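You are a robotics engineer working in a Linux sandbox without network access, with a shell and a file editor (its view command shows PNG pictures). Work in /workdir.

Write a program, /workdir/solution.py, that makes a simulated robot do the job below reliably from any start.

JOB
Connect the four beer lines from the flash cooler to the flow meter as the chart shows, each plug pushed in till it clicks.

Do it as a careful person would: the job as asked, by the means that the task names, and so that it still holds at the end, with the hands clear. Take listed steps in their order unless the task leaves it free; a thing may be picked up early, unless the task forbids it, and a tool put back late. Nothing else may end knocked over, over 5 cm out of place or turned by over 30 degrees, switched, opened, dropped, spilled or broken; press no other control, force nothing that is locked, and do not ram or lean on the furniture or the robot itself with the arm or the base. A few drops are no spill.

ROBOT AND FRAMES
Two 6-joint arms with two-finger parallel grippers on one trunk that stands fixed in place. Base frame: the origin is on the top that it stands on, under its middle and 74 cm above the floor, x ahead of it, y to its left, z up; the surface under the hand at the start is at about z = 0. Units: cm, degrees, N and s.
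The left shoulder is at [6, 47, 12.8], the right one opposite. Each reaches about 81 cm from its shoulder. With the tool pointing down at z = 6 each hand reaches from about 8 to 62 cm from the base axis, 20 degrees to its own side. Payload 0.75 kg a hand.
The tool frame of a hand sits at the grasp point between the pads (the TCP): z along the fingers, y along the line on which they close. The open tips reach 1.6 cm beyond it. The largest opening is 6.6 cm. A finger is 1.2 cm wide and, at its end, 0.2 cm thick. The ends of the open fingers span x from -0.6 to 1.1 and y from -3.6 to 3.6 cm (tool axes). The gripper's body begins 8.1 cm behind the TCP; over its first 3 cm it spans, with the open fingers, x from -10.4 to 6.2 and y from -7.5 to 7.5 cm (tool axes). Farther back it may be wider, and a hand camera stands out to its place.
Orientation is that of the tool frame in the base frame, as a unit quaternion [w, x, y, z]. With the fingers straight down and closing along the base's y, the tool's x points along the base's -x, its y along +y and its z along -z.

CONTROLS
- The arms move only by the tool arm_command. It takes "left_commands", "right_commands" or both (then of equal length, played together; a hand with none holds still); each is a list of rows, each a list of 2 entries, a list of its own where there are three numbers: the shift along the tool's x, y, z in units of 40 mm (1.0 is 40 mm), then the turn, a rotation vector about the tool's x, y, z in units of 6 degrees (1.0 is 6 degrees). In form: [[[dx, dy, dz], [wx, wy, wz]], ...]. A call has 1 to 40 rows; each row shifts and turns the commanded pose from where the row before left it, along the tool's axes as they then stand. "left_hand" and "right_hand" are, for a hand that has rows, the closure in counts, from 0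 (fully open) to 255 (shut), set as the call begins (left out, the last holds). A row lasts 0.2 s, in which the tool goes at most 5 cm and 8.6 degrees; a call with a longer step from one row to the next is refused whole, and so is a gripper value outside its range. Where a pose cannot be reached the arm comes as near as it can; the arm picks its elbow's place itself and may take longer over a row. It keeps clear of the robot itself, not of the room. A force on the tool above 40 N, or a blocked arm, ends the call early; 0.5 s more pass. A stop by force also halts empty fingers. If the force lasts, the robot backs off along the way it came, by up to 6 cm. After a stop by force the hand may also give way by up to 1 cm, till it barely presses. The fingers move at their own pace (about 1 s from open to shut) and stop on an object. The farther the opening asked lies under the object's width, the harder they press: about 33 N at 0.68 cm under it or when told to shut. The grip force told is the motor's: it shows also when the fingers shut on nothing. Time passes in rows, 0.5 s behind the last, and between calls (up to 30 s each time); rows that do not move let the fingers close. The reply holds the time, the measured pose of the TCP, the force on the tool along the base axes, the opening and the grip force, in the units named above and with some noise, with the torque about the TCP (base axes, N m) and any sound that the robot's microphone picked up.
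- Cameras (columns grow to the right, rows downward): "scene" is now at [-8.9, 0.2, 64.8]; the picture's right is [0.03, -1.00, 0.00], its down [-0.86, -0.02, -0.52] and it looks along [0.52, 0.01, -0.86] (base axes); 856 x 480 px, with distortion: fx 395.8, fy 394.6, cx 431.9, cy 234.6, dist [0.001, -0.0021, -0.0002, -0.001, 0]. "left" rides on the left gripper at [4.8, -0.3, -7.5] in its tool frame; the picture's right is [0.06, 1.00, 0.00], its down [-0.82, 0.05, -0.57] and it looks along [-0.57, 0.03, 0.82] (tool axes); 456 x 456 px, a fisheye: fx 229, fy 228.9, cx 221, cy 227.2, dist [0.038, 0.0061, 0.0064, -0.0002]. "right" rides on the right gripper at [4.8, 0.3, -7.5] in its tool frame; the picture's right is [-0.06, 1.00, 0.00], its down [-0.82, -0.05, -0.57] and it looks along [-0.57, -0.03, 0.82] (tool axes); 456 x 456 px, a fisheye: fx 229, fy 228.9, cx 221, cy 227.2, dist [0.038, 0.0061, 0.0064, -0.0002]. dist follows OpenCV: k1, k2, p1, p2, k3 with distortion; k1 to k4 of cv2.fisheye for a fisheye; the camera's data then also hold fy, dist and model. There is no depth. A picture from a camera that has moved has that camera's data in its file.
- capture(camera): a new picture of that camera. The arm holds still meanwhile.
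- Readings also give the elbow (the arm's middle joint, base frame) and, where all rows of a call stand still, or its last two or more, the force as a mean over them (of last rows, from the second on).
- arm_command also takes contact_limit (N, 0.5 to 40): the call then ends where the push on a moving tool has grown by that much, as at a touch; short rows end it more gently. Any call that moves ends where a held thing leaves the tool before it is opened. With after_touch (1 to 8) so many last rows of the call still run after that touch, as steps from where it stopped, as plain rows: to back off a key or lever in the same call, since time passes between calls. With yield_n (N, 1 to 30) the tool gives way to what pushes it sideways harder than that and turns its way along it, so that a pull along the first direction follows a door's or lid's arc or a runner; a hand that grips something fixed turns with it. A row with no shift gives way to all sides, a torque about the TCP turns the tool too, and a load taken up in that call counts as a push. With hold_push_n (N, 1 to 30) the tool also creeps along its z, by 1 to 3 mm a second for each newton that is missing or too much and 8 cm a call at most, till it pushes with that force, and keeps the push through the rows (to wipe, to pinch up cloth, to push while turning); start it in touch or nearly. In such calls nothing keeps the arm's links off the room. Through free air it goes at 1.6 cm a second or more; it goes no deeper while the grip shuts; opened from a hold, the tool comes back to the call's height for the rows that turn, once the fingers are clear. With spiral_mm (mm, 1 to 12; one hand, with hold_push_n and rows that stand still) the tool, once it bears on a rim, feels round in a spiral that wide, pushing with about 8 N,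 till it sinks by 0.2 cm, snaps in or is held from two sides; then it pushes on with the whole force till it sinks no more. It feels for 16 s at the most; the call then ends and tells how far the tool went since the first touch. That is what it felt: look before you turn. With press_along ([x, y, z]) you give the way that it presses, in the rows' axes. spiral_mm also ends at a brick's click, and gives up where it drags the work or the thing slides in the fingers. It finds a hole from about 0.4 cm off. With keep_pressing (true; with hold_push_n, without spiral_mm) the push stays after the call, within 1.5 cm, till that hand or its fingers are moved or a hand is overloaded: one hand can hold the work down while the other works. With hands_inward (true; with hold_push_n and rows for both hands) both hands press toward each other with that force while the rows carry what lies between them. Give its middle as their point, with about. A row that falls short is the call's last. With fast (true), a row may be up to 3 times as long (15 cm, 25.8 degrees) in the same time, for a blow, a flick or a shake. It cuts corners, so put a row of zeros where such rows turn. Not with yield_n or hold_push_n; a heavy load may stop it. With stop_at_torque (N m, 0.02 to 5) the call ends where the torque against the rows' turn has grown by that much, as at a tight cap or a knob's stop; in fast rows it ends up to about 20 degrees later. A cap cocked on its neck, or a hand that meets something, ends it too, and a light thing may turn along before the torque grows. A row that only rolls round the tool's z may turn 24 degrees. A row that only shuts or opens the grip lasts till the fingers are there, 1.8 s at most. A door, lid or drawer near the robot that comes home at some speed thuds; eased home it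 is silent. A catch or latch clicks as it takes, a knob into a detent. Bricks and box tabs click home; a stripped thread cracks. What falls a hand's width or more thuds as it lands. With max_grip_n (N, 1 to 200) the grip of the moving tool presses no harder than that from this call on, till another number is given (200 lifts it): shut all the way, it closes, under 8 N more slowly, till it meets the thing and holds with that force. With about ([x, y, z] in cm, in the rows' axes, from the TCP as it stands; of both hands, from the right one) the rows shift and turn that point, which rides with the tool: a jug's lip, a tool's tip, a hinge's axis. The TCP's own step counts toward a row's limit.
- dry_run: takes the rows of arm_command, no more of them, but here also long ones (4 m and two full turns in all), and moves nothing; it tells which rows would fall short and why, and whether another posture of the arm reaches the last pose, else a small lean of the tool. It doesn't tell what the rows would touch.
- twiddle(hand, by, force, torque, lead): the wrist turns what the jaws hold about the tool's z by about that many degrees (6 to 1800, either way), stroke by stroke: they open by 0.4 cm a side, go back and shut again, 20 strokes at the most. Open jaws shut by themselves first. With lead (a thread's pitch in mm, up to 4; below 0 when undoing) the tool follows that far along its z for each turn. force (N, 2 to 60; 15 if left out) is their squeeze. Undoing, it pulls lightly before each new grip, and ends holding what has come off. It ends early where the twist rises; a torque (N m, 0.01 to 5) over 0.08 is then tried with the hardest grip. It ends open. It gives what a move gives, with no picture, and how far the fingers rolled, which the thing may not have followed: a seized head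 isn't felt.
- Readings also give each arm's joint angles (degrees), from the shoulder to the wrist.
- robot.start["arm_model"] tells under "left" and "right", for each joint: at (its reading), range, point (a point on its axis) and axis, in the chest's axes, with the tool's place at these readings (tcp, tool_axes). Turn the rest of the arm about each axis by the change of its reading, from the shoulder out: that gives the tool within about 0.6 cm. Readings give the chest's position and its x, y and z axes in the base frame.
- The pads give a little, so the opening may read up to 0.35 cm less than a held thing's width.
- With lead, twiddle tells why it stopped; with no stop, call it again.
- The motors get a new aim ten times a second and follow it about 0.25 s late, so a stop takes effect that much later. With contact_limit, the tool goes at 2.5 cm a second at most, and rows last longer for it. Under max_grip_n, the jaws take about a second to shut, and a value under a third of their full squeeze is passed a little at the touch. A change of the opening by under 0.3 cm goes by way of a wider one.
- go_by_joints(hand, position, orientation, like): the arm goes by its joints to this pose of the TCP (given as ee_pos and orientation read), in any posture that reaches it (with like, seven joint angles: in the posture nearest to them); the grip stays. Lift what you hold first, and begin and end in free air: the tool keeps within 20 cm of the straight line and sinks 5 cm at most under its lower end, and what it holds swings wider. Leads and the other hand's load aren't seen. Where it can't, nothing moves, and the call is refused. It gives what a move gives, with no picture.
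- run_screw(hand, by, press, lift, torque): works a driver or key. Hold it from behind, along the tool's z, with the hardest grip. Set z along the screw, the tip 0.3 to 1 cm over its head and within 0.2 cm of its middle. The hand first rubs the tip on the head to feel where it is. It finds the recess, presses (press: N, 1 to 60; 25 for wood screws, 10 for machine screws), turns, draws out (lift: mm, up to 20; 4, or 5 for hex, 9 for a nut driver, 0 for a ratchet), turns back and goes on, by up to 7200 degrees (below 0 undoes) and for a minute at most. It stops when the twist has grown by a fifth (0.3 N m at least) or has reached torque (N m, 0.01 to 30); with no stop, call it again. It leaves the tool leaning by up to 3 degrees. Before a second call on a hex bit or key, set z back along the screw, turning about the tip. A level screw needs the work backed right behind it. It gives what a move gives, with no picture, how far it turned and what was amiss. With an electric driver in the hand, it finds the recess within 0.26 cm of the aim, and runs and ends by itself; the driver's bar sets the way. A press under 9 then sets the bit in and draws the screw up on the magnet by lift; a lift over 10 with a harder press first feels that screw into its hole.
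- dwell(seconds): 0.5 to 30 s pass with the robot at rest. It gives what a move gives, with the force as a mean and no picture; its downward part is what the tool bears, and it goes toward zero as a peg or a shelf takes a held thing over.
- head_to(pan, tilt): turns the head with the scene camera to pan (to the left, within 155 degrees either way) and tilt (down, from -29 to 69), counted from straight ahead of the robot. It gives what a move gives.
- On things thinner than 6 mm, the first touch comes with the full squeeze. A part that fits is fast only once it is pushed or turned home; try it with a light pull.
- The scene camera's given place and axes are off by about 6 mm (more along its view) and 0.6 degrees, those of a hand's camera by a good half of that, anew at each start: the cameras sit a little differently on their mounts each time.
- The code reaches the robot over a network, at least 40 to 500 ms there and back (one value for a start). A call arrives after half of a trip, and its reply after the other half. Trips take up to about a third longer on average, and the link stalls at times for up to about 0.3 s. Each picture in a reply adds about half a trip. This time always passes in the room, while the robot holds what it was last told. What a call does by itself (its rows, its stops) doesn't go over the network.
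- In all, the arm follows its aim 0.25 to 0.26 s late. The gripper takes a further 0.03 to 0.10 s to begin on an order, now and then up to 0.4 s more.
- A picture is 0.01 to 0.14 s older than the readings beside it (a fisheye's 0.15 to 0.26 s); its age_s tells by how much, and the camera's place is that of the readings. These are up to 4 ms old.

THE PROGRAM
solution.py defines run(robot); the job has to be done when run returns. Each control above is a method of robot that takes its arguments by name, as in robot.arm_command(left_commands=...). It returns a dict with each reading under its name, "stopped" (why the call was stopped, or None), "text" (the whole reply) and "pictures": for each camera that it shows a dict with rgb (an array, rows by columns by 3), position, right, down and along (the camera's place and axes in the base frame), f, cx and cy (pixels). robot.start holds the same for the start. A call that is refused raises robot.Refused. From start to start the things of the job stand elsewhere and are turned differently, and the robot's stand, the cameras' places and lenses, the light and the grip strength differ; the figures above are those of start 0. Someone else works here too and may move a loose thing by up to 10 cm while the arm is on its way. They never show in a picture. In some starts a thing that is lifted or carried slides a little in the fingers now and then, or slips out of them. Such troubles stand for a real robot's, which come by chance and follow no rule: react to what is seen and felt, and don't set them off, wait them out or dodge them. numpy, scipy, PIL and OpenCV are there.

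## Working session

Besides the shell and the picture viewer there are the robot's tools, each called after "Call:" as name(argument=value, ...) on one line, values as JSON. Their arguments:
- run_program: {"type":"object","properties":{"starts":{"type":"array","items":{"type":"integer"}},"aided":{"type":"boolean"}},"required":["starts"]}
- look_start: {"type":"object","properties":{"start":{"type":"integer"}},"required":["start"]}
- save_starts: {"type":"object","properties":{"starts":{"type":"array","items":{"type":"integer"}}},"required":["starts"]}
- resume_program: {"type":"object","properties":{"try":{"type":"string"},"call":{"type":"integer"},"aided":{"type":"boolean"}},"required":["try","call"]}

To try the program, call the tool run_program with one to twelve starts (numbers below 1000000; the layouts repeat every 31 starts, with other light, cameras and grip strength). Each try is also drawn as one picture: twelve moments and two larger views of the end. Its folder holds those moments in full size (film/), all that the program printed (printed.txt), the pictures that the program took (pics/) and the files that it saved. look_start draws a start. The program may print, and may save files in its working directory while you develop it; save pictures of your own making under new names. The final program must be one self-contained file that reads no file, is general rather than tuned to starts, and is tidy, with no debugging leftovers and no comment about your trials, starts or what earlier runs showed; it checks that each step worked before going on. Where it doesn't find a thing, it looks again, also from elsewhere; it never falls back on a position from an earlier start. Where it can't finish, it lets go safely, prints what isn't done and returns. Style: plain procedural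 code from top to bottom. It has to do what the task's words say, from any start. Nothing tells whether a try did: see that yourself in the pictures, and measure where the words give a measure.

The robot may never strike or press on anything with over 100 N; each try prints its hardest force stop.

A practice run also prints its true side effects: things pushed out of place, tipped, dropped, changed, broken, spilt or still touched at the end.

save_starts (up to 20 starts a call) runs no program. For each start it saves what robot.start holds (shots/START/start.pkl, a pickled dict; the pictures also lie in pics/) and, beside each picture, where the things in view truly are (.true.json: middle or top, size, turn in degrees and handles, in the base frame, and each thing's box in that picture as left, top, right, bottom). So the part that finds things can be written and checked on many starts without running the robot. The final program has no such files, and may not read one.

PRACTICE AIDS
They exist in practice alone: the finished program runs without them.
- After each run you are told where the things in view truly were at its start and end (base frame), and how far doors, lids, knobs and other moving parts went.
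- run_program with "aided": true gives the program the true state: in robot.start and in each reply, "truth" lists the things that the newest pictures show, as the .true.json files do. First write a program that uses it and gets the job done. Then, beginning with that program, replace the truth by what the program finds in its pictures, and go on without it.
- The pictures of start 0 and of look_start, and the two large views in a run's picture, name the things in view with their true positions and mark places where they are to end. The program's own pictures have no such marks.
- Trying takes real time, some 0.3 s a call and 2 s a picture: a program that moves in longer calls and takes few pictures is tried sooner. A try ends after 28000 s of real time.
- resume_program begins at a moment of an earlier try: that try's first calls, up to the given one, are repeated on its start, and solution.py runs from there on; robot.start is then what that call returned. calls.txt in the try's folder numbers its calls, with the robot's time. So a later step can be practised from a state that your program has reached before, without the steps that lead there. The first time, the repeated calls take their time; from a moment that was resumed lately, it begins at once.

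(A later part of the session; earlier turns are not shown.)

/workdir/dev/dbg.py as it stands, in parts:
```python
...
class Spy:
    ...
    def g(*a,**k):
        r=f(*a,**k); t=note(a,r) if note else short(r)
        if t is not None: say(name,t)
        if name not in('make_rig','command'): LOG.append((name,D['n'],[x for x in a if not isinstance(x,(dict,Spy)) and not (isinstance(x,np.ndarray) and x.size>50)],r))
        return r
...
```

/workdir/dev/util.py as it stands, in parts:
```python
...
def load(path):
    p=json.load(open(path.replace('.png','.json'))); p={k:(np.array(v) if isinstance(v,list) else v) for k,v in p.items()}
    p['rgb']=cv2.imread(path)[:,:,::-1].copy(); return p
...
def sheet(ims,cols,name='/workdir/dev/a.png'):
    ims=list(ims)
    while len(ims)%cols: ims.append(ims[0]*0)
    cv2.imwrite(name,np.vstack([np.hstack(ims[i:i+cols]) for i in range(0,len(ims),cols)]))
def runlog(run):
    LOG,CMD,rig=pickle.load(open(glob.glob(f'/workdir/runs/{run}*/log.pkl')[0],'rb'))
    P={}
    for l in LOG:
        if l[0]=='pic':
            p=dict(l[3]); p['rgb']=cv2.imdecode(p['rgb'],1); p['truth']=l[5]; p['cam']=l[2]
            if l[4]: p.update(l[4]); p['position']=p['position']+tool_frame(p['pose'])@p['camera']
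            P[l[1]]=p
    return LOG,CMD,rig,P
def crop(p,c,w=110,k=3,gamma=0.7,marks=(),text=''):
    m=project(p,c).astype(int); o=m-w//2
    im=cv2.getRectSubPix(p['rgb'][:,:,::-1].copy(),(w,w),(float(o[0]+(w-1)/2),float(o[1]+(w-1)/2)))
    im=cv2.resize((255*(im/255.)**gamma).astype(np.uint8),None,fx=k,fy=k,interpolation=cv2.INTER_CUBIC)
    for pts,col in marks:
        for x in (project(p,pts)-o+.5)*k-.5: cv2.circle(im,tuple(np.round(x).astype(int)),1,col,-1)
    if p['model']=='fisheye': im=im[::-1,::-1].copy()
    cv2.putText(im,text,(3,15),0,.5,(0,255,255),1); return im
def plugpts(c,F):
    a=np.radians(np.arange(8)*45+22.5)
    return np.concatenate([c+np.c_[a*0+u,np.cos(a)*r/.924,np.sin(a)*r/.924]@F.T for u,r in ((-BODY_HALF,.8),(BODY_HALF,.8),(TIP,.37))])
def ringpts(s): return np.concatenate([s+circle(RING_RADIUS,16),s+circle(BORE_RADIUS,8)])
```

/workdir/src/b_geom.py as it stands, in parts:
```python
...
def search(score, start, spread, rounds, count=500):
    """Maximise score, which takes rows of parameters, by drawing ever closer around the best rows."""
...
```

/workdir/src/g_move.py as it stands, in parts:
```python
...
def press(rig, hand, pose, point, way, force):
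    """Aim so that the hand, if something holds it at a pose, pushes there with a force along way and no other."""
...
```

Call:
run_program(starts=[0,3,4,5,8,10,12,20], aided=true)

```text
start 0: the program ran to its end; ended at 1110 s after 592 calls; force stops 0; side effects: none; picture: runs/018_start0/film.png
truly, at the start (base frame, cm): yellow beer line middle [41.5, 21.5, 0.4]; yellow line plug middle [41.6, 50.6, 0.8], turned 12.0 degrees; yellow line plug middle [41.0, -7.7, 0.8], turned 10.0 degrees; red beer line middle [26.6, 22.4, 0.5]; red line plug middle [33.3, 50.2, 0.8], turned -176.0 degrees; red line plug middle [21.7, -5.4, 0.8], turned -177.0 degrees; blue beer line middle [25.4, 16.5, 0.4]; blue line plug middle [23.3, 45.6, 0.8], turned 24.0 degrees; blue line plug middle [26.7, -12.7, 0.8], turned 31.0 degrees; white beer line middle [35.6, 6.4, 0.4]; white line plug middle [33.0, 35.4, 0.8], turned 32.0 degrees; white line plug middle [37.7, -22.7, 0.8], turned 23.0 degrees; yellow name slat middle [26.0, -33.0, 2.9], turned -90.0 degrees; blue name slat middle [31.5, -33.0, 2.9], turned -90.0 degrees; red name slat middle [20.5, -33.0, 2.9], turned -90.0 degrees; name slat rest middle [26.0, -33.0, 0.8], turned -90.0 degrees
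truly, at the end (base frame, cm): yellow beer line middle [31.2, 14.2, 2.1]; yellow line plug middle [45.6, 24.8, 5.0], turned 89.0 degrees; yellow line plug middle [45.6, 5.7, 5.0], turned 91.0 degrees; red beer line middle [33.1, 17.0, 2.8]; red line plug middle [45.6, 35.7, 5.0], turned 84.0 degrees; red line plug middle [45.6, 0.3, 5.0], turned 95.0 degrees; blue beer line middle [31.5, 5.9, 2.4]; blue line plug middle [45.6, 19.3, 5.0], turned 80.0 degrees; blue line plug middle [45.6, -5.2, 5.0], turned 134.0 degrees; white beer line middle [29.7, 10.3, 1.2]; white line plug middle [24.8, 38.0, 0.8], turned -26.0 degrees; white line plug middle [45.6, -10.7, 5.0], turned 90.0 degrees; tall brush middle [17.8, 63.5, 9.6], turned 90.0 degrees; yellow name slat middle [26.0, -33.0, 2.9], turned -90.0 degrees; red name slat middle [20.5, -33.0, 2.9], turned -90.0 degrees; blue name slat middle [31.5, -33.0, 2.9], turned -90.0 degrees
Not done: the white line is not plugged into the cooler.
DONE 7 of 8 after 592 calls

start 3: the program ran to its end; ended at 759 s after 433 calls; force stops 1, the hardest at 40 N; side effects: none; picture: runs/018_start3/film.png
truly, at the start (base frame, cm): yellow beer line middle [43.5, 16.7, 0.4]; yellow line plug middle [39.6, 45.4, 0.8], turned 1.0 degrees; yellow line plug middle [46.8, -12.2, 0.8], turned 21.0 degrees; red beer line middle [25.9, 7.3, 0.4]; red line plug middle [24.8, 36.4, 0.8], turned 11.0 degrees; red line plug middle [26.6, -21.9, 0.8], turned 13.0 degrees; blue beer line middle [41.4, 4.0, 0.4]; blue line plug middle [36.8, 32.8, 0.8], turned 7.0 degrees; blue line plug middle [48.0, -24.4, 0.8], turned 5.0 degrees; white beer line middle [46.9, 2.2, 0.6]; white line plug middle [49.1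, 30.7, 0.8], turned 161.0 degrees; white line plug middle [42.0, -26.4, 0.8], turned -5.0 degrees; yellow name slat middle [31.0, -38.0, 2.9], turned -90.0 degrees; blue name slat middle [36.5, -38.0, 2.9], turned -90.0 degrees; red name slat middle [25.5, -38.0, 2.9], turned -90.0 degrees; name slat rest middle [31.0, -38.0, 0.8], turned -90.0 degrees
truly, at the end (base frame, cm): yellow beer line middle [38.8, 12.1, 2.0]; yellow line plug middle [50.6, 19.8, 5.0], turned 33.0 degrees; yellow line plug middle [50.6, 0.7, 5.0], turned -93.0 degrees; red beer line middle [38.9, 11.5, 2.7]; red line plug middle [50.6, 30.7, 5.0], turned -87.0 degrees; red line plug middle [50.6, -4.7, 5.0], turned -120.0 degrees; blue beer line middle [36.7, 1.2, 2.0]; blue line plug middle [50.6, 14.3, 5.0], turned -78.0 degrees; blue line plug middle [50.6, -10.3, 5.0], turned -96.0 degrees; white beer line middle [39.5, 5.3, 2.7]; white line plug middle [50.6, 25.3, 5.0], turned -102.0 degrees; white line plug middle [50.6, -15.8, 5.0], turned -106.0 degrees; tall brush middle [22.8, 59.7, 9.6], turned 83.0 degrees; red name slat middle [25.5, -38.0, 2.9], turned -90.0 degrees; yellow name slat middle [31.0, -38.0, 2.9], turned -90.0 degrees; short brush middle [14.1, 60.6, 7.9], turned 83.0 degrees
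DONE 8 of 8 after 433 calls

start 4: the program ran to its end; ended at 687 s after 426 calls; force stops 0; side effects: none; picture: runs/018_start4/film.png
truly, at the start (base frame, cm): yellow beer line middle [46.0, 24.3, 0.5]; yellow line plug middle [46.4, 53.5, 0.8], turned 4.0 degrees; yellow line plug middle [47.9, -4.7, 0.8], turned -35.0 degrees; red beer line middle [30.8, 22.9, 0.4]; red line plug middle [36.8, 51.1, 0.8], turned -19.0 degrees; red line plug middle [24.5, -5.3, 0.8], turned -17.0 degrees; blue beer line middle [29.7, 12.9, 0.5]; blue line plug middle [27.0, 41.8, 0.8], turned 4.0 degrees; blue line plug middle [31.9, -16.0, 0.8], turned -38.0 degrees; white beer line middle [47.9, 10.9, 0.5]; white line plug middle [42.6, 38.0, 0.8], turned -65.0 degrees; white line plug middle [48.3, -17.5, 0.8], turned -7.0 degrees; header rail middle [25.5, -55.5, 2.3], turned -90.0 degrees; sign foot middle [39.0, -55.5, 1.4], turned -90.0 degrees; yellow name slat middle [31.0, -28.0, 2.9], turned -90.0 degrees; red name slat middle [25.5, -28.0, 2.9], turned -90.0 degrees
truly, at the end (base frame, cm): yellow beer line middle [37.2, 16.0, 2.1]; yellow line plug middle [50.6, 29.7, 5.0], turned 91.0 degrees; yellow line plug middle [50.6, 10.7, 5.0], turned -105.0 degrees; red beer line middle [39.0, 22.1, 2.6]; red line plug middle [50.5, 40.8, 5.0], turned 87.0 degrees; red line plug middle [50.6, 5.3, 5.0], turned -108.0 degrees; blue beer line middle [36.4, 11.0, 2.3]; blue line plug middle [50.6, 24.2, 5.0], turned -114.0 degrees; blue line plug middle [50.6, -0.3, 5.0], turned -141.0 degrees; white beer line middle [39.5, 14.8, 2.3]; white line plug middle [50.6, 35.2, 5.0], turned -88.0 degrees; white line plug middle [50.6,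 -5.8, 5.0], turned -96.0 degrees; red name slat middle [25.5, -28.0, 2.9], turned -90.0 degrees; header rail middle [25.5, -55.5, 2.3], turned -90.0 degrees; tall brush middle [22.8, 68.5, 9.6], turned 90.0 degrees; yellow name slat middle [31.0, -28.0, 2.9], turned -90.0 degrees
DONE 8 of 8 after 426 calls

start 5: the program ran to its end; ended at 1112 s after 566 calls; force stops 0; side effects: none; picture: runs/018_start5/film.png
truly, at the start (base frame, cm): yellow beer line middle [44.6, 25.8, 0.4]; yellow line plug middle [41.9, 54.9, 0.8], turned 19.0 degrees; yellow line plug middle [47.4, -3.2, 0.8], turned 21.0 degrees; red beer line middle [23.2, 15.1, 0.4]; red line plug middle [21.5, 44.1, 0.8], turned 2.0 degrees; red line plug middle [24.4, -14.1, 0.8], turned 25.0 degrees; blue beer line middle [37.5, 24.9, 0.4]; blue line plug middle [37.3, 54.1, 0.8], turned 11.0 degrees; blue line plug middle [37.2, -4.2, 0.8], turned 7.0 degrees; white beer line middle [45.7, 6.2, 0.6]; white line plug middle [26.4, 22.6, 0.9], turned 95.0 degrees; white line plug middle [53.4, -20.7, 0.8], turned 144.0 degrees; header rail middle [25.5, -55.5, 2.3], turned -90.0 degrees; sign foot middle [39.0, -55.5, 1.4], turned -90.0 degrees; yellow name slat middle [31.0, -28.0, 2.9], turned -90.0 degrees; red name slat middle [25.5, -28.0, 2.9], turned -90.0 degrees
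truly, at the end (base frame, cm): yellow beer line middle [40.7, 18.0, 1.3]; yellow line plug middle [50.6, 29.8, 5.0], turned 86.0 degrees; yellow line plug middle [48.5, -6.3, 0.8], turned -166.0 degrees; red beer line middle [38.0, 22.3, 2.7]; red line plug middle [50.5, 40.7, 5.0], turned 90.0 degrees; red line plug middle [50.6, 5.3, 5.0], turned -90.0 degrees; blue beer line middle [36.6, 12.3, 2.1]; blue line plug middle [50.6, 24.3, 5.0], turned -90.0 degrees; blue line plug middle [50.6, -0.2, 5.0], turned 95.0 degrees; white beer line middle [36.2, 14.9, 1.6]; white line plug middle [31.7, 43.2, 0.8], turned -3.0 degrees; white line plug middle [50.6, -5.7, 5.0], turned 90.0 degrees; red name slat middle [25.5, -28.0, 2.9], turned -90.0 degrees; header rail middle [25.5, -55.5, 2.3], turned -90.0 degrees; tall brush middle [22.8, 68.5, 9.6], turned 90.0 degrees; yellow name slat middle [31.0, -28.0, 2.9], turned -90.0 degrees
Not done: the white line is not plugged into the cooler.
Not done: the yellow line is not plugged into the meter.
DONE 6 of 8 after 566 calls

start 8: the program ran to its end; ended at 774 s after 458 calls; force stops 0; side effects: none; picture: runs/018_start8/film.png
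truly, at the start (base frame, cm): yellow beer line middle [40.9, 23.0, 0.4]; yellow line plug middle [42.7, 52.1, 0.8], turned 6.0 degrees; yellow line plug middle [38.6, -6.1, 0.8], turned 7.0 degrees; red beer line middle [25.1, 16.5, 0.4]; red line plug middle [30.6, 45.1, 0.8], turned -3.0 degrees; red line plug middle [19.1, -12.1, 0.8], turned 0.0 degrees; blue beer line middle [31.1, 24.2, 0.4]; blue line plug middle [35.6, 53.0, 0.8], turned -2.0 degrees; blue line plug middle [26.1, -4.6, 0.8], turned 0.0 degrees; white beer line middle [45.0, 1.6, 0.4]; white line plug middle [40.4, 30.3, 0.8], turned -79.0 degrees; white line plug middle [48.1, -27.4, 0.8], turned 17.0 degrees; yellow name slat middle [26.0, -33.0, 2.9], turned -90.0 degrees; blue name slat middle [31.5, -33.0, 2.9], turned -90.0 degrees; red name slat middle [20.5, -33.0, 2.9], turned -90.0 degrees; name slat rest middle [26.0, -33.0, 0.8], turned -90.0 degrees
truly, at the end (base frame, cm): yellow beer line middle [32.0, 17.7, 2.0]; yellow line plug middle [45.6, 24.8, 5.0], turned 76.0 degrees; yellow line plug middle [45.6, 5.8, 5.0], turned 91.0 degrees; red beer line middle [32.9, 17.5, 2.9]; red line plug middle [45.6, 35.8, 5.0], turned 172.0 degrees; red line plug middle [45.6, 0.3, 5.0], turned 118.0 degrees; blue beer line middle [31.5, 5.7, 2.3]; blue line plug middle [45.6, 19.3, 5.0], turned 60.0 degrees; blue line plug middle [45.6, -5.2, 5.0], turned 91.0 degrees; white beer line middle [34.7, 9.2, 2.5]; white line plug middle [45.6, 30.3, 5.0], turned -91.0 degrees; white line plug middle [45.6, -10.7, 5.0], turned -98.0 degrees; tall brush middle [17.8, 63.5, 9.6], turned 90.0 degrees; yellow name slat middle [26.0, -33.0, 2.9], turned -90.0 degrees; red name slat middle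 [20.5, -33.0, 2.9], turned -90.0 degrees; blue name slat middle [31.5, -33.0, 2.9], turned -90.0 degrees
DONE 8 of 8 after 458 calls

start 10: the program ran to its end; ended at 1007 s after 582 calls; force stops 0; side effects: none; picture: runs/018_start10/film.png
truly, at the start (base frame, cm): yellow beer line middle [47.7, 3.1, 0.6]; yellow line plug middle [46.4, 32.0, 0.8], turned 8.0 degrees; yellow line plug middle [49.0, -25.7, 0.8], turned -173.0 degrees; red beer line middle [20.1, -1.3, 0.4]; red line plug middle [24.4, 27.5, 0.8], turned 0.0 degrees; red line plug middle [15.2, -30.0, 0.8], turned 3.0 degrees; blue beer line middle [33.9, 15.9, 0.4]; blue line plug middle [35.5, 45.0, 0.8], turned 4.0 degrees; blue line plug middle [31.7, -13.2, 0.8], turned 5.0 degrees; white beer line middle [48.9, 9.7, 0.4]; white line plug middle [46.7, 38.6, 0.8], turned 119.0 degrees; white line plug middle [50.6, -19.4, 0.8], turned 19.0 degrees; blue name slat middle [36.5, -38.0, 2.9], turned -90.0 degrees; yellow name slat middle [31.0, -38.0, 2.9], turned -90.0 degrees; red name slat middle [25.5, -38.0, 2.9], turned -90.0 degrees; name slat rest middle [31.0, -38.0, 0.8], turned -90.0 degrees
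truly, at the end (base frame, cm): yellow beer line middle [36.8, 6.7, 2.2]; yellow line plug middle [50.6, 19.8, 5.0], turned 89.0 degrees; yellow line plug middle [50.6, 0.7, 5.0], turned -91.0 degrees; red beer line middle [38.7, 11.4, 2.7]; red line plug middle [50.6, 30.7, 5.0], turned 16.0 degrees; red line plug middle [50.6, -4.8, 5.0], turned -92.0 degrees; blue beer line middle [36.4, 1.5, 2.5]; blue line plug middle [50.6, 14.3, 5.0], turned 34.0 degrees; blue line plug middle [50.6, -10.2, 5.0], turned 92.0 degrees; white beer line middle [33.8, 5.8, 1.2]; white line plug middle [50.6, 25.3, 5.0], turned 77.0 degrees; white line plug middle [25.9, -21.9, 0.8], turned -62.0 degrees; tall brush middle [22.9, 59.3, 9.6], turned 85.0 degrees; red name slat middle [25.5, -38.0, 2.9], turned -90.0 degrees; yellow name slat middle [31.0, -38.0, 2.9], turned -90.0 degrees; short brush middle [14.3, 60.3, 7.9], turned 85.0 degrees
Not done: the white line is not plugged into the meter.
DONE 7 of 8 after 582 calls

start 12: the program ran to its end; ended at 1124 s after 641 calls; force stops 0; side effects: none; picture: runs/018_start12/film.png
truly, at the start (base frame, cm): yellow beer line middle [35.7, 8.5, 0.4]; yellow line plug middle [34.2, 37.6, 0.8], turned 15.0 degrees; yellow line plug middle [36.6, -20.6, 0.8], turned 13.0 degrees; red beer line middle [24.2, 7.0, 0.4]; red line plug middle [24.1, 36.1, 0.8], turned 9.0 degrees; red line plug middle [23.9, -22.2, 0.8], turned 12.0 degrees; blue beer line middle [32.0, 6.9, 0.4]; blue line plug middle [30.4, 36.0, 0.8], turned 10.0 degrees; blue line plug middle [33.1, -22.2, 0.8], turned 12.0 degrees; white beer line middle [44.7, 11.8, 0.4]; white line plug middle [48.3, 40.7, 0.8], turned 1.0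 degrees; white line plug middle [40.6, -17.1, 0.8], turned 1.0 degrees; blue name slat middle [36.5, -38.0, 2.9], turned -90.0 degrees; yellow name slat middle [31.0, -38.0, 2.9], turned -90.0 degrees; red name slat middle [25.5, -38.0, 2.9], turned -90.0 degrees; name slat rest middle [31.0, -38.0, 0.8], turned -90.0 degrees
truly, at the end (base frame, cm): yellow beer line middle [36.2, 8.6, 2.0]; yellow line plug middle [50.6, 19.8, 5.0], turned -81.0 degrees; yellow line plug middle [50.6, 0.8, 5.0], turned -98.0 degrees; red beer line middle [38.4, 12.5, 2.3]; red line plug middle [50.6, 30.8, 5.0], turned 126.0 degrees; red line plug middle [50.6, -4.7, 5.0], turned -138.0 degrees; blue beer line middle [36.4, 0.9, 2.4]; blue line plug middle [50.6, 14.3, 5.0], turned -90.0 degrees; blue line plug middle [50.7, -10.2, 5.0], turned -93.0 degrees; white beer line middle [38.3, 7.3, 1.3]; white line plug middle [32.3, 34.9, 0.8], turned -19.0 degrees; white line plug middle [50.6, -15.7, 5.0], turned 103.0 degrees; tall brush middle [22.8, 59.7, 9.6], turned 83.0 degrees; red name slat middle [25.5, -38.0, 2.9], turned -90.0 degrees; yellow name slat middle [31.0, -38.0, 2.9], turned -90.0 degrees; short brush middle [14.1, 60.6, 7.9], turned 83.0 degrees
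Not done: the white line is not plugged into the cooler.
DONE 7 of 8 after 641 calls

start 20: the program ran to its end; ended at 871 s after 469 calls; force stops 0; side effects: none; picture: runs/018_start20/film.png
truly, at the start (base frame, cm): yellow beer line middle [24.4, 5.0, 0.7]; yellow line plug middle [-1.7, 5.5, 0.8], turned 111.0 degrees; yellow line plug middle [40.9, -14.0, 0.8], turned -170.0 degrees; red beer line middle [21.8, 21.3, 0.4]; red line plug middle [25.8, 50.1, 0.8], turned 4.0 degrees; red line plug middle [17.4, -7.6, 0.8], turned 1.0 degrees; blue beer line middle [35.2, 20.5, 0.4]; blue line plug middle [32.2, 49.5, 0.8], turned 17.0 degrees; blue line plug middle [37.8, -8.6, 0.8], turned 87.0 degrees; white beer line middle [40.4, 20.8, 0.4]; white line plug middle [40.0, 49.5, 0.8], turned 23.0 degrees; white line plug middle [43.3, -7.5, 0.8], turned 38.0 degrees; yellow name slat middle [26.0, -33.0, 2.9], turned -90.0 degrees; blue name slat middle [31.5, -33.0, 2.9], turned -90.0 degrees; red name slat middle [20.5, -33.0, 2.9], turned -90.0 degrees; tall brush middle [17.8, 63.5, 9.6], turned 90.0 degrees
truly, at the end (base frame, cm): yellow beer line middle [21.5, 8.3, 0.9]; yellow line plug middle [-0.5, 5.9, 0.8], turned 126.0 degrees; yellow line plug middle [30.8, -12.4, 0.8], turned 179.0 degrees; red beer line middle [33.1, 17.3, 2.3]; red line plug middle [45.6, 35.8, 5.0], turned 73.0 degrees; red line plug middle [45.6, 0.3, 5.0], turned 173.0 degrees; blue beer line middle [31.5, 6.1, 2.1]; blue line plug middle [45.6, 19.3, 5.0], turned 58.0 degrees; blue line plug middle [45.6, -5.2, 5.0], turned 91.0 degrees; white beer line middle [40.4, 20.8, 0.4]; white line plug middle [40.0, 49.5, 0.8], turned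 23.0 degrees; white line plug middle [43.3, -7.5, 0.8], turned 38.0 degrees; tall brush middle [17.8, 63.5, 9.6], turned 90.0 degrees; yellow name slat middle [26.0, -33.0, 2.9], turned -90.0 degrees; red name slat middle [20.5, -33.0, 2.9], turned -90.0 degrees; blue name slat middle [31.5, -33.0, 2.9], turned -90.0 degrees
Not done: the white line is not plugged into the meter.
Not done: the white line is not plugged into the cooler.
Not done: the yellow line is not plugged into the meter.
Not done: the yellow line is not plugged into the cooler.
DONE 4 of 8 after 469 calls
```

```bash
cd /workdir; cat > dev/sum.py <<'E'
import sys,glob,re
for d in sorted(glob.glob('/workdir/runs/%s*/log.txt'%sys.argv[1]),key=lambda d:int(re.findall(r'start(\d+)',d)[0])):
    print('##',d.split('/')[-2]); cur=''
    for l in open(d):
        w=l.split(); n,t,k=w[:3]; rest=' '.join(w[3:])
        if k=='next_step':
            if cur: print(cur)
            m=re.search(r'\(\((\w+), (\w+)\), \{hand: (\w).*centre: \[(.*?)\].*direct: (\w+), score: (\S+)\}.*grasp \[(.*?)\]',rest)
            if m:
                c=[float(x) for x in m[4].split()]; g=[float(x) for x in m[7].split()]
                cur='%s %s %s%s %s (%.0f,%.0f) %.0f/%.0f/%.0f'%(n,m[1][:3],m[2][0],m[3].upper(),'' if m[5]=='True' else 'MOVE',c[0],c[1],*g[3:])
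            else: cur=n+' '+rest[10:60]
        elif k=='pick_up' and 'FAIL' in rest: cur+=' pick'+rest
        elif k=='slide_in': cur+=' in' if 'True' in rest else ' miss'
        elif k=='move': cur+=' moveFAIL@'+n
        elif k=='enter_socket' and 'None' in rest: cur+=' enterFAIL'
        elif k=='push_till_click': cur+=' click' if 'True' in rest else ' noclick'
        elif k=='carry_out' and 'False' in rest: cur+=' FAILED'
        elif k=='!!' and 'snap' not in rest:
            e=re.sub(r"'hardest press[^']*',? ?",'',rest.split(' ',1)[1])
            if len(e)>3: cur+=' @'+n+e[:70]
        elif k=='note': cur+=' <'+rest+'>'
    print(cur)
E
python3 dev/sum.py 018
```

```text
## 018_start0
25 yel mL  (41,-4) -90/22/20 in click
68 yel cL  (42,51) 70/45/-20 in click
112 blu mR  (27,-14) -90/22/0 in click
154 blu cL  (24,45) 90/45/0 in click
198 red mL  (21,-3) -90/22/0 in @235['stopped in row 6 (left hand): the arm was blocked; the commanded pos @236['stopped in row 18 (left hand): the arm was blocked; the commanded po noclick click
251 red cL  (33,50) 70/45/0 in click
294 whi mR  (38,-24) -90/22/10 in click
337 whi cL  (34,35) 90/45/-10 pickFAILED w 2.55 FAILED
348 whi cL  (34,35) 90/45/-10 pickFAILED w 2.55 FAILED
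359 whi cL MOVE (34,35) 90/25/0
385 whi cL MOVE (31,39) 80/25/0
413 whi cL MOVE (28,41) 90/25/0
439 whi cL MOVE (25,42) 100/25/0
464 whi cL MOVE (22,41) 100/25/0
490 whi cL MOVE (19,39) 90/25/0
516 whi cL MOVE (25,40) 70/25/0
541 whi cL MOVE (22,41) 90/25/0
567 whi cL MOVE (19,39) 80/25/0 @574['left hand out of reach, approached as far as the arm can: ro']
## 018_start3
25 yel mR  (46,-11) -80/22/20 pickFAILED w 1.53 FAILED
45 yel mR  (46,-11) -80/22/20 in click
87 yel cL  (40,44) 100/45/0 in click
131 blu mR  (48,-24) -80/22/20 enterFAIL FAILED
168 blu mR  (36,-11) -10/22/0 in click
210 blu cL  (37,32) 90/45/0 in click
252 red mR  (26,-21) -90/22/0 in click
294 red cL  (24,36) 90/45/0 in click
336 whi mR  (43,-23) -50/22/0 in click
378 whi cL  (38,27) 60/45/0 in @416['stopped in row 3 (left hand): the force on the tool passed its limit noclick click
## 018_start4
25 yel mL MOVE (47,-6) -90/25/38 pickFAILED w 0.03 FAILED
43 yel mL MOVE (48,-6) -80/25/30
68 yel mL  (36,-7) -70/33/0 in click
110 yel cL  (46,48) 80/45/-20 in click
153 blu mR  (32,-16) -80/33/0 in click
195 blu cL  (26,41) 90/45/0 in click
238 red mL  (23,-6) -100/22/0 miss in click
288 red cL  (36,49) 70/45/0 in noclick click
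341 whi mR  (48,-17) -70/22/20 in click
383 whi cL  (37,38) 80/45/0 in click
## 018_start5
25 yel mL MOVE (48,-4) -90/25/38 pickFAILED w 0.03 FAILED
43 yel mL MOVE (48,-4) -80/25/30 pickFAILED w 0.01 FAILED
62 yel cL  (42,54) 90/45/-10 in click
104 blu mL  (37,-5) -90/45/0 in @141['stopped in row 6 (left hand): the arm was blocked; the commanded pos @142['stopped in row 18 (left hand): the arm was blocked; the commanded po noclick click
158 blu cL  (37,48) 90/45/0 in click
201 red mR  (24,-14) -90/22/0 miss in click
251 red cL  (21,42) 90/45/0 in click
294 whi mR  (54,-20) -80/22/20 in click
336 whi cL MOVE (33,24) -30/5/0
362 whi cL  (26,30) 110/45/10 pickFAILED w 1.49 FAILED
382 whi cL  (26,30) 110/45/10 enterFAIL FAILED
419 yel mL MOVE (34,28) -150/25/0 pickFAILED w 2.59 FAILED
428 yel mL  (34,28) -150/22/0 pickFAILED w 2.60 FAILED
437 whi cL MOVE (35,39) 60/25/0
463 whi cL MOVE (28,40) 80/25/0
489 whi cL MOVE (32,40) 80/25/0
515 whi cL MOVE (35,40) 70/25/0
541 whi cL MOVE (38,43) 80/25/0
## 018_start8
25 yel mL  (38,-5) -90/22/20 in click
68 yel cL MOVE (43,50) 80/5/-10
94 yel cL  (24,49) 110/45/0 in click
139 blu mL  (26,-4) -100/33/0 in click
182 blu cL  (34,43) 70/45/0 in click
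225 red mL  (19,-11) -100/22/0 in click
267 red cL  (31,45) 70/45/0 in click
311 whi mR  (48,-26) -80/22/20 enterFAIL FAILED
341 whi mR  (27,-17) -60/22/0 in click
383 whi cL  (33,28) 110/45/-10 miss miss miss in click
## 018_start10
 moveFAIL@16
24 yel mR MOVE (49,-24) 100/5/-10
50 yel mR  (38,-18) -60/22/0 in click
92 yel cL  (47,30) 80/45/-20 pickFAILED w 1.59 FAILED
112 yel cL  (47,31) 70/45/-20 in click
155 blu mR  (31,-11) -90/22/10 in click
197 blu cL  (36,39) 70/45/0 in click
240 red mR  (16,-28) -100/22/-10 in click
285 red cL  (26,30) 60/45/0 in noclick click
337 whi mL MOVE (49,26) -80/25/30 pickFAILED w 2.57 FAILED
346 whi mL MOVE (49,26) -80/25/30 pickFAILED w 2.57 FAILED
355 whi cL MOVE (47,39) -80/45/0
381 whi cL  (38,39) 70/45/0 in click
425 whi mR MOVE (49,-14) -60/25/30
451 whi mR MOVE (38,-16) -60/25/0
477 whi mR MOVE (32,-17) -70/25/0
503 whi mR MOVE (26,-18) -100/5/0
529 whi mR MOVE (29,-19) -80/25/0
557 whi mR MOVE (32,-19) -70/25/0
## 018_start12
25 yel mR  (36,-20) -80/33/0 in click
67 yel cL  (36,40) 70/45/0 in click
109 blu mR  (32,-22) -80/22/0 in click
151 blu cL  (29,35) 90/45/0 in click
197 red mR  (23,-22) -90/22/0 miss miss miss miss miss miss miss in click
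309 red cL  (23,36) 80/45/0 in click
354 whi mR  (40,-16) -100/22/10 in click
396 whi cL  (47,30) 60/45/-10 @409['stopped in row 2 (left hand): the held thing left the tool; the comm pickFAILED w 0.00 FAILED
415  None
418  None
421 whi cL  (48,29) 60/45/-10 enterFAIL FAILED
460 whi cL MOVE (36,33) 50/25/0
486 whi cL MOVE (31,36) 80/25/0
512 whi cL MOVE (34,35) 70/25/0
538 whi cL MOVE (38,35) 70/25/0
564 whi cL MOVE (31,35) 70/25/0
590 whi cL MOVE (34,35) 70/25/0
616 whi cL MOVE (38,35) 70/25/0
## 018_start20
25 yel mR  (41,-14) -80/22/20 pickFAILED w 1.54 FAILED
45 yel mR  (41,-14) -80/22/20 pickFAILED w 1.58 FAILED
65 yel cL  (-2,7) -160/45/0 @69['left hand out of reach, approached as far as the arm can: ro'] @71['left hand out of reach, approached as far as the arm can: ro'] @72['left hand out of reach, approached as far as the arm can: ro'] moveFAIL@72 pickFAILED w 0.01 moveFAIL@78 FAILED
82 yel cL  (-2,7) -160/45/0 @86['left hand out of reach, approached as far as the arm can: ro'] @88['left hand out of reach, approached as far as the arm can: ro'] @90['left hand out of reach, approached as far as the arm can: ro'] @91['left hand out of reach, approached as far as the arm can: ro'] @92['left hand out of reach, approached as far as the arm can: ro'] moveFAIL@92 pickFAILED w 0.00 moveFAIL@98 FAILED
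102 blu mL  (37,-8) -80/33/10 in click
144 blu cL  (33,42) 70/45/0 in click
186 red mL  (17,-6) -100/22/0 in click
229 red cL  (25,46) 80/45/0 in click
274 whi mR MOVE (44,-7) 110/25/-38 pickFAILED w 2.59 FAILED
285 whi mR MOVE (44,-7) 110/25/-38 pickFAILED w 2.61 FAILED
296 yel mR MOVE (41,-13) -80/25/20
322 whi cL  (40,50) 90/45/-20 pickFAILED w 2.54 FAILED
331 whi cL  (40,50) 90/45/-20 pickFAILED w 2.55 FAILED
340 yel mR MOVE (34,-12) -90/5/0
366 yel mR MOVE (28,-12) -100/5/0
392 yel mR MOVE (31,-12) -90/5/0
418 yel mR MOVE (34,-12) -80/5/0
444 yel mR MOVE (28,-12) -100/5/0
```

```bash
cd /workdir; L(){ echo "# $1"; awk -v a=$2 -v b=$3 '$1>=a && $1<=b' runs/018_start$1/log.txt | grep -v "next_step\|carry_out" | cut -c1-170; }; L 0 338 345; L 3 26 42; L 3 140 165; L 5 363 380; L 5 398 416;  L 8 325 338; L 10 93 108; L 20 26 42; L 20 275 282; L 20 323 328; L 12 397 410; L 12 436 456
```

```text
# 0
 340  603 fit_plug ([32.09 34.32  0.26], ypr[98.9 -1.4  4.9], 0.55) true [33.4 33.7  0.8] [-0.08  1.    0.  ]
 342  605 pick_up FAILED w 2.55
# 3
  28   50 fit_plug ([ 47.12 -11.2    0.7 ], ypr[-85.8  -2.6   1.4], 0.72)
  30   52 fit_plug ([ 47.03 -11.37   0.57], ypr[-85.5  -3.   -1.9], 0.65)
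  33   58 touch True at [ 46.49 -11.02   2.34 -85.55  22.03  19.64]
  36   64 touch True at [ 46.45 -11.18   2.21 -85.86  22.15  19.69]
  39   67 fit_plug ([ 46.78 -11.     1.01], ypr[-87.4  -3.2  19.7], 0.51)
  39   67 held_plug offset [-0.29  0.01 -1.5 ] in-hand ypr[-0.4 -3.5  0.4] w 1.53 tip [ 46.92 -14.     1.17]
  39   67 pick_up FAILED w 1.53
# 3
 142  255 touch True at [ 47.51 -23.04   2.28 -79.86  22.05  20.03]
 145  258 fit_plug ([ 47.81 -23.5    0.91], ypr[-79.7  -2.4  18.2], 0.46) true [ 47.7 -24.6   0.8] [ 0.16 -0.99  0.  ]
 145  258 held_plug offset [ 0.34  0.01 -1.49] in-hand ypr[ 0.5 -2.3 -0.9] w 1.58 tip [ 48.34 -26.45   1.04]
 145  258 pick_up ok
 150  271 bring_tip off [0.14 0.13 0.09]
 151  271 fit_plug ([43.75 -9.24  4.1 ], ypr[  2.2 -17.4  -1.5], 0.40)
 151  271 held_plug offset [ 0.15  0.02 -1.61] in-hand ypr[  0.6 -17.4  -1.2] w 1.57 tip [46.61 -9.13  5.  ]
 151  271 fit_socket [51.16 -9.68  5.39]
 152  274 bring_tip off [ 0.03  0.27 -0.02]
 153  275 bring_tip off [-0.07 -0.26 -0.1 ]
 154  278 touch True at [47.94 -9.91  4.51  1.3  20.87  0.11]
 155  279 press f 4 off [ 0.05 -0.16  0.03] F [-6.2 -2.5  0.1] w 1.57 tcp [ 47.99 -10.06   4.53   1.15  20.98  -0.1 ]
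 156  279 fit_plug ([ 48.56 -10.02   2.77], ypr[ 1.1 -4.1 -2.7], 0.34)
 158  282 enter_socket None
 161  291 touch True at [ 35.54 -10.35   2.3    0.21  22.15  -0.74]
# 5
 365  694 fit_plug ([26.66 30.95  0.89], ypr[105.9  -1.7   9.9], 0.61) true [25.5 31.1  0.9] [-0.33  0.94  0.  ]
 367  697 fit_plug ([26.43 30.9   0.79], ypr[105.6  -2.1  14.9], 0.56) true [25.5 31.1  0.9] [-0.33  0.94  0.  ]
 370  703 touch True at [ 26.92  30.03   2.21 105.45  44.68   9.73]
 373  708 touch True at [ 26.89  30.08   2.12 105.54  44.92   9.86]
 376  711 fit_plug ([26.27 31.07  0.89], ypr[106.   -2.7  10. ], 0.35) true [25.5 31.2  0.9] [-0.29  0.96  0.  ]
 376  711 pick_up FAILED w 1.49
# 5
 401  764 bring_tip off [ 0.29 -0.21  0.14]
 402  764 fit_plug ([44.1  34.54  4.52], ypr[-0.7 -3.9  3.8], 0.38) true [44.4 35.5  4.3] [ 1.    0.04 -0.08]
 402  764 held_plug offset [ 0.35  0.02 -1.52] in-hand ypr[ 1.7 -3.6 -7.7] w 1.54 tip [47.09 34.51  4.72]
 402  764 fit_socket [51.86 33.98  5.43]
 403  767 bring_tip off [-0.07 -0.02 -0.03]
 404  768 bring_tip off [ 0.02 -0.03 -0.11]
 405  771 touch True at [48.14 33.71  5.73 -1.81 44.12 11.76]
 406  772 press f 4 off [ 0.01 -0.01 -0.07] F [-6.7  0.4  0.9] w 1.54 tcp [48.15 33.73  5.68 -2.42 43.8  11.86]
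 407  772 fit_plug ([48.06 34.02  4.27], ypr[-2.3 -2.8  3.2], 0.34) true [48.8 34.9  4. ] [ 1.    0.   -0.08]
 409  775 enter_socket None
 412  784 touch True at [35.45 33.94  2.49 -2.35 44.21 12.23]
# 8
 325  554 fit_plug ([ 48.35 -26.51   1.  ], ypr[-86.1  -4.2  17.1], 0.47) true [ 47.9 -27.3   0.8] [ 0.04 -1.    0.  ]
 325  554 held_plug offset [ 0.18 -0.06 -1.51] in-hand ypr[-0.2 -4.5 -2.5] w 1.55 tip [ 48.55 -29.49   1.22]
 325  554 pick_up ok
 330  568 bring_tip off [ 0.02 -0.02  0.09]
 331  568 fit_plug ([ 39.44 -10.16   4.71], ypr[-0.3 -2.5 -3.6], 0.34)
 331  568 enter_socket None
 334  576 touch True at [ 28.49 -10.19   2.38   0.52  22.37   0.25]
# 10
  95  165 fit_plug ([46.79 30.57  0.36], ypr[88.  -1.7  0.1], 0.65) true [46.4 30.1  0.8] [0.08 1.   0.  ]
  97  167 fit_plug ([46.6  30.49  0.76], ypr[87.2 -0.2 -2.1], 0.61) true [46.4 30.1  0.8] [0.08 1.   0.  ]
 100  173 touch True at [ 46.09  29.25   2.36  87.53  44.73 -25.87]
 103  178 touch True at [ 46.16  29.16   2.2   87.34  44.62 -25.97]
 106  180 fit_plug ([46.81 31.02  0.85], ypr[ 84.7   1.  -26.1], 0.50) true [46.8 30.6  0.8] [0.16 0.99 0.  ]
 106  180 held_plug offset [ 1.77 -0.07 -1.56] in-hand ypr[-2.1  2.  -0.6] w 1.59 tip [47.09 34.01  0.8 ]
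 106  180 pick_up FAILED w 1.59
# 20
  28   47 fit_plug ([ 41.51 -14.04   0.86], ypr[-76.7  -5.6  -0. ], 0.68)
  30   49 fit_plug ([ 41.54 -13.93   0.77], ypr[-77.   -7.   -1.2], 0.64)
  33   54 touch True at [ 40.98 -13.59   2.58 -77.02  21.86  20.13]
  36   60 touch True at [ 41.06 -13.45   2.44 -77.3   21.55  20.7 ]
  39   62 fit_plug ([ 41.26 -13.25   1.18], ypr[-79.   -5.5  19. ], 0.43) true [ 40.8 -14.    0.8] [ 0.12 -0.99  0.  ]
  39   62 held_plug offset [-0.29 -0.03 -1.37] in-hand ypr[-0.2 -5.9 -1. ] w 1.54 tip [ 41.83 -16.19   1.46]
  39   62 pick_up FAILED w 1.54
# 20
 277  484 fit_plug ([42.93 -6.86 -0.21], ypr[-67.8  -5.    2.1], 0.64)
 279  487 pick_up FAILED w 2.59
# 20
 325  581 fit_plug ([40.19 49.33  0.21], ypr[100.5  -0.2  -1.7], 0.65) true [40.  49.5  0.8] [-0.16  0.99  0.  ]
 325  581 pick_up FAILED w 2.54
# 12
 399  660 fit_plug ([46.86 30.14  0.05], ypr[65.9 -1.3 -0. ], 0.64) true [47.4 30.1  0.8] [0.41 0.91 0.  ]
 401  662 fit_plug ([46.81 30.14  0.32], ypr[65.4 -0.5  1. ], 0.51) true [47.4 30.1  0.8] [0.41 0.91 0.  ]
 404  668 touch True at [ 46.33  29.47   2.58  64.97  45.76 -15.36]
 407  673 touch True at [ 46.27  29.55   2.64  65.14  45.95 -15.3 ]
 409  676 !! arm_command ['stopped in row 2 (left hand): the held thing left the tool; the commanded pose is now the measured one']
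 409  676 pick_up FAILED w 0.00
# 12
 440  736 bring_tip off [ 0.08 -0.11  0.05]
 441  736 fit_plug ([44.04 25.25  4.16], ypr[-0.7 -0.7  2.5], 0.49) true [43.8 24.9  2.9] [ 0.62  0.   -0.78]
 441  736 held_plug offset [ 1.39  0.01 -0.61] in-hand ypr[-0.4 -0.7  2.5] w 1.47 tip [47.04 25.21  4.19]
 441  736 fit_socket [51.77 25.63  6.75]
 442  739 bring_tip off [-0.17  0.   -0.04]
 443  740 bring_tip off [ 0.08 -0.17  0.11]
 444  744 touch True at [48.65 25.49  6.15 -0.34 44.77 -0.23]
 445  746 press f 4 off [0.15 0.05 0.18] F [-5.2  0.2  0.6] w 1.47 tcp [48.79 25.54  6.28 -0.36 45.39  0.03]
 446  746 fit_plug ([50.3  25.61  5.63], ypr[1.4 1.4 2.2], 0.43) true [49.8 25.3  4.3] [ 0.53  0.   -0.85]
 446  746 held_plug offset [ 1.51  0.08 -0.65] in-hand ypr[1.7 1.4 2.2] w 1.47 tip [53.3  25.68  5.55]
 446  746 fit_socket None
 448  749 enter_socket None
 451  755 touch True at [36.06 25.95  4.22  0.17 46.67  0.68]
```

```bash
cd /workdir; cat >> dev/util.py <<'E'

_cache={}
def R(run):
    if run not in _cache: _cache[run]=runlog(run+'/' if False else run)
    return _cache[run]
def show(items,cols=5,w=130,k=2.4,gamma=0.7):
    ims=[]
    for run,n in items:
        LOG,CMD,rig,P=R(run); p=P[n]
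        fits=[l for l in LOG if l[0]=='fit_plug' and l[1]==n]; socks=[l for l in LOG if l[0]=='fit_socket' and l[1]==n and l[3] is not None]
        marks=[(plugpts(*l[3][:2]),(255,0,255)) for l in fits]+[(ringpts(l[3]),(0,255,0)) for l in socks]
        c=fits[-1][3][0] if fits else None
        if c is None:
            l=[l for l in LOG if l[0]=='fit_plug' and l[1]<n][-1]; c=l[3][0]
        ims.append(crop(p,c,w,k,gamma,marks,'%s %d'%(run[-7:],n)))
    sheet(ims,cols)
E
sed -i "s#glob.glob(f'/workdir/runs/{run}\*/log.pkl')\[0\]#sorted(glob.glob(f'/workdir/runs/{run}*/log.pkl'),key=len)[0]#" dev/util.py
python3 - <<'E'
exec(open('/workdir/dev/util.py').read())
r='018_start'
show([(r+'0',340),(r+'0',342),(r+'3',39),(r+'3',151),(r+'3',156),(r+'5',376),(r+'5',407),(r+'8',331),(r+'10',106),(r+'20',277),(r+'20',279),(r+'20',325),(r+'12',401),(r+'12',441),(r+'12',446)])
E
```

```text
(no output)
```

View /workdir/dev/a.png

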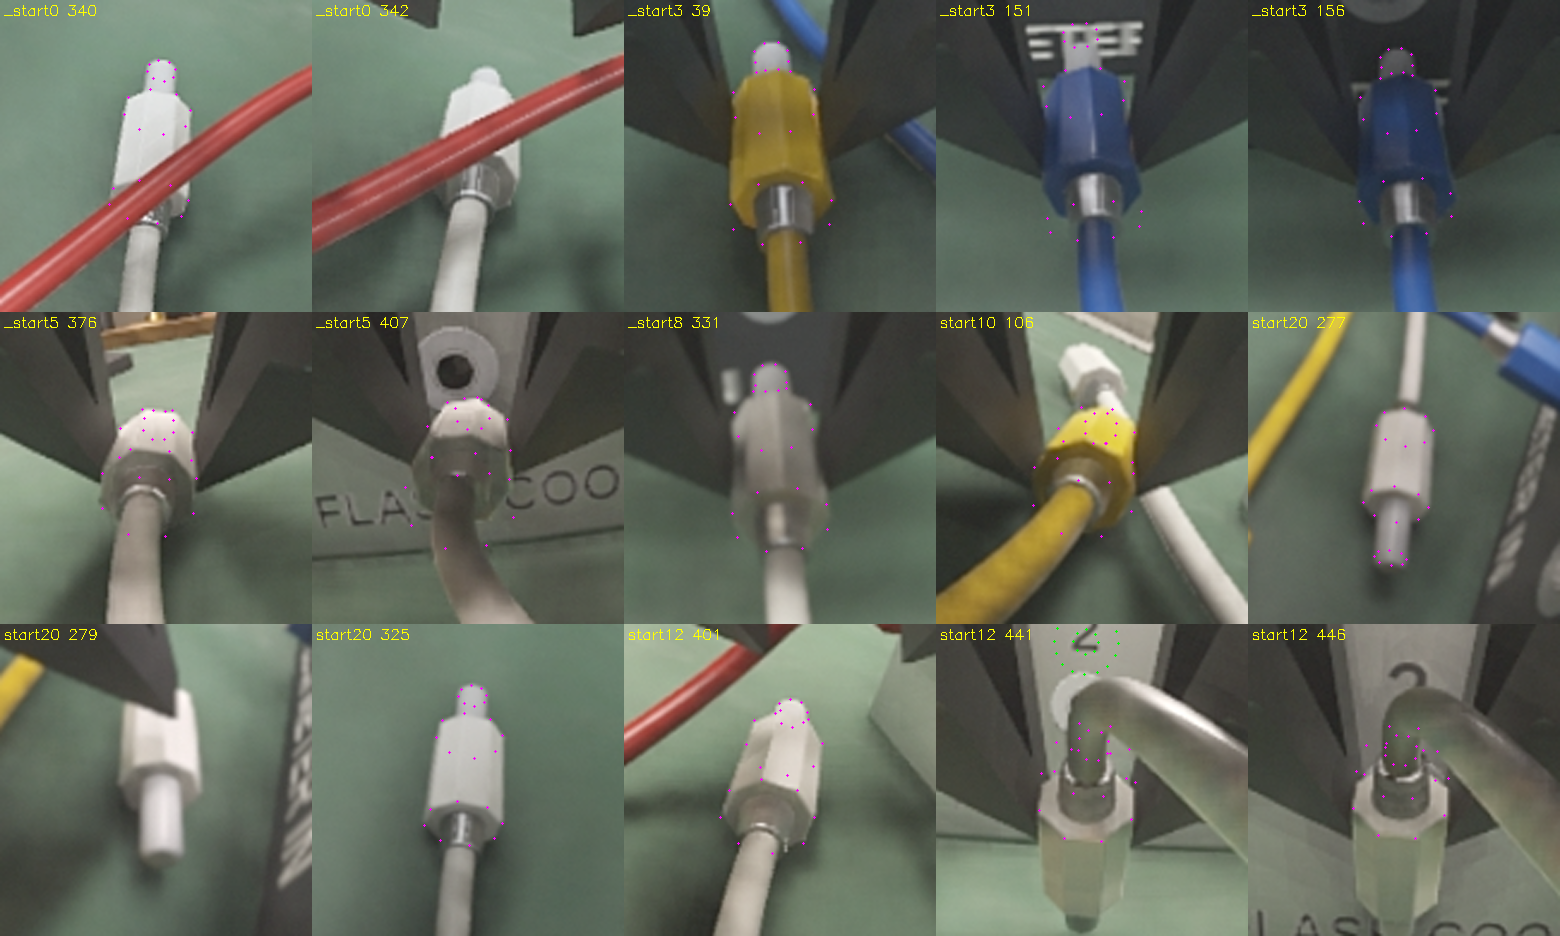

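```bash
cd /workdir; cat > dev/mkset.py <<'E'
exec(open('dev/util.py').read())
# collect all plug fits of the given runs as small crops
import os
S=pickle.load(open('dev/fits.pkl','rb')) if os.path.exists('dev/fits.pkl') else {}
for d in sorted(sum([glob.glob(f'runs/{a}*/log.pkl') for a in sys.argv[1:]],[])):
    run=d.split('/')[1]; LOG,CMD,rig,P=runlog(run)
    held={l[1]:l for l in LOG if l[0]=='held_plug'}
    for i,l in enumerate(LOG):
        if l[0]=='fit_plug' and l[1] in P:
            p=P[l[1]]; q={k:v for k,v in p.items() if k!='rgb'}; q['png']=cv2.imencode('.png',p['rgb'])[1]
            S[(run,l[1])]=dict(p=q,colour=l[2][0],start=l[2][1:],fit=l[3],held=l[1] in held,hold=held[l[1]][2][-1] if l[1] in held else None)
pickle.dump(S,open('dev/fits.pkl','wb')); print(len(S))
E
python3 dev/mkset.py 018; cat >> dev/util.py <<'E'
def fits():
    S=pickle.load(open('/workdir/dev/fits.pkl','rb'))
    return S
def pic_of(s):
    p=dict(s['p']); p['rgb']=cv2.imdecode(p['png'],1); return p
E
python3 - <<'E'
exec(open('/workdir/dev/util.py').read())
S=fits(); ims=[]
K=[k for k,s in S.items() if s['colour'] in('red','yellow') and not s['held'] and s['p']['pose'][2]<6.5]
K.sort(key=lambda k:S[k]['p']['pose'][4]); K=K[:2]+K[12:14]
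K2=[k for k,s in S.items() if s['colour'] in('red','yellow') and s['held'] and s['p']['pose'][2]<3]
K2.sort(key=lambda k:S[k]['p']['pose'][4]); K+=K2[:2]+K2[-2:]
for k in K:
    s=S[k]; p=pic_of(s); ims.append(crop(p,s['fit'][0],96 if s['held'] else 80,4.5 if s['held'] else 5.4,.7,[(plugpts(*s['fit'][:2]),(255,0,255))],str(k)))
sheet(ims,4)
E
```

```text
413
```

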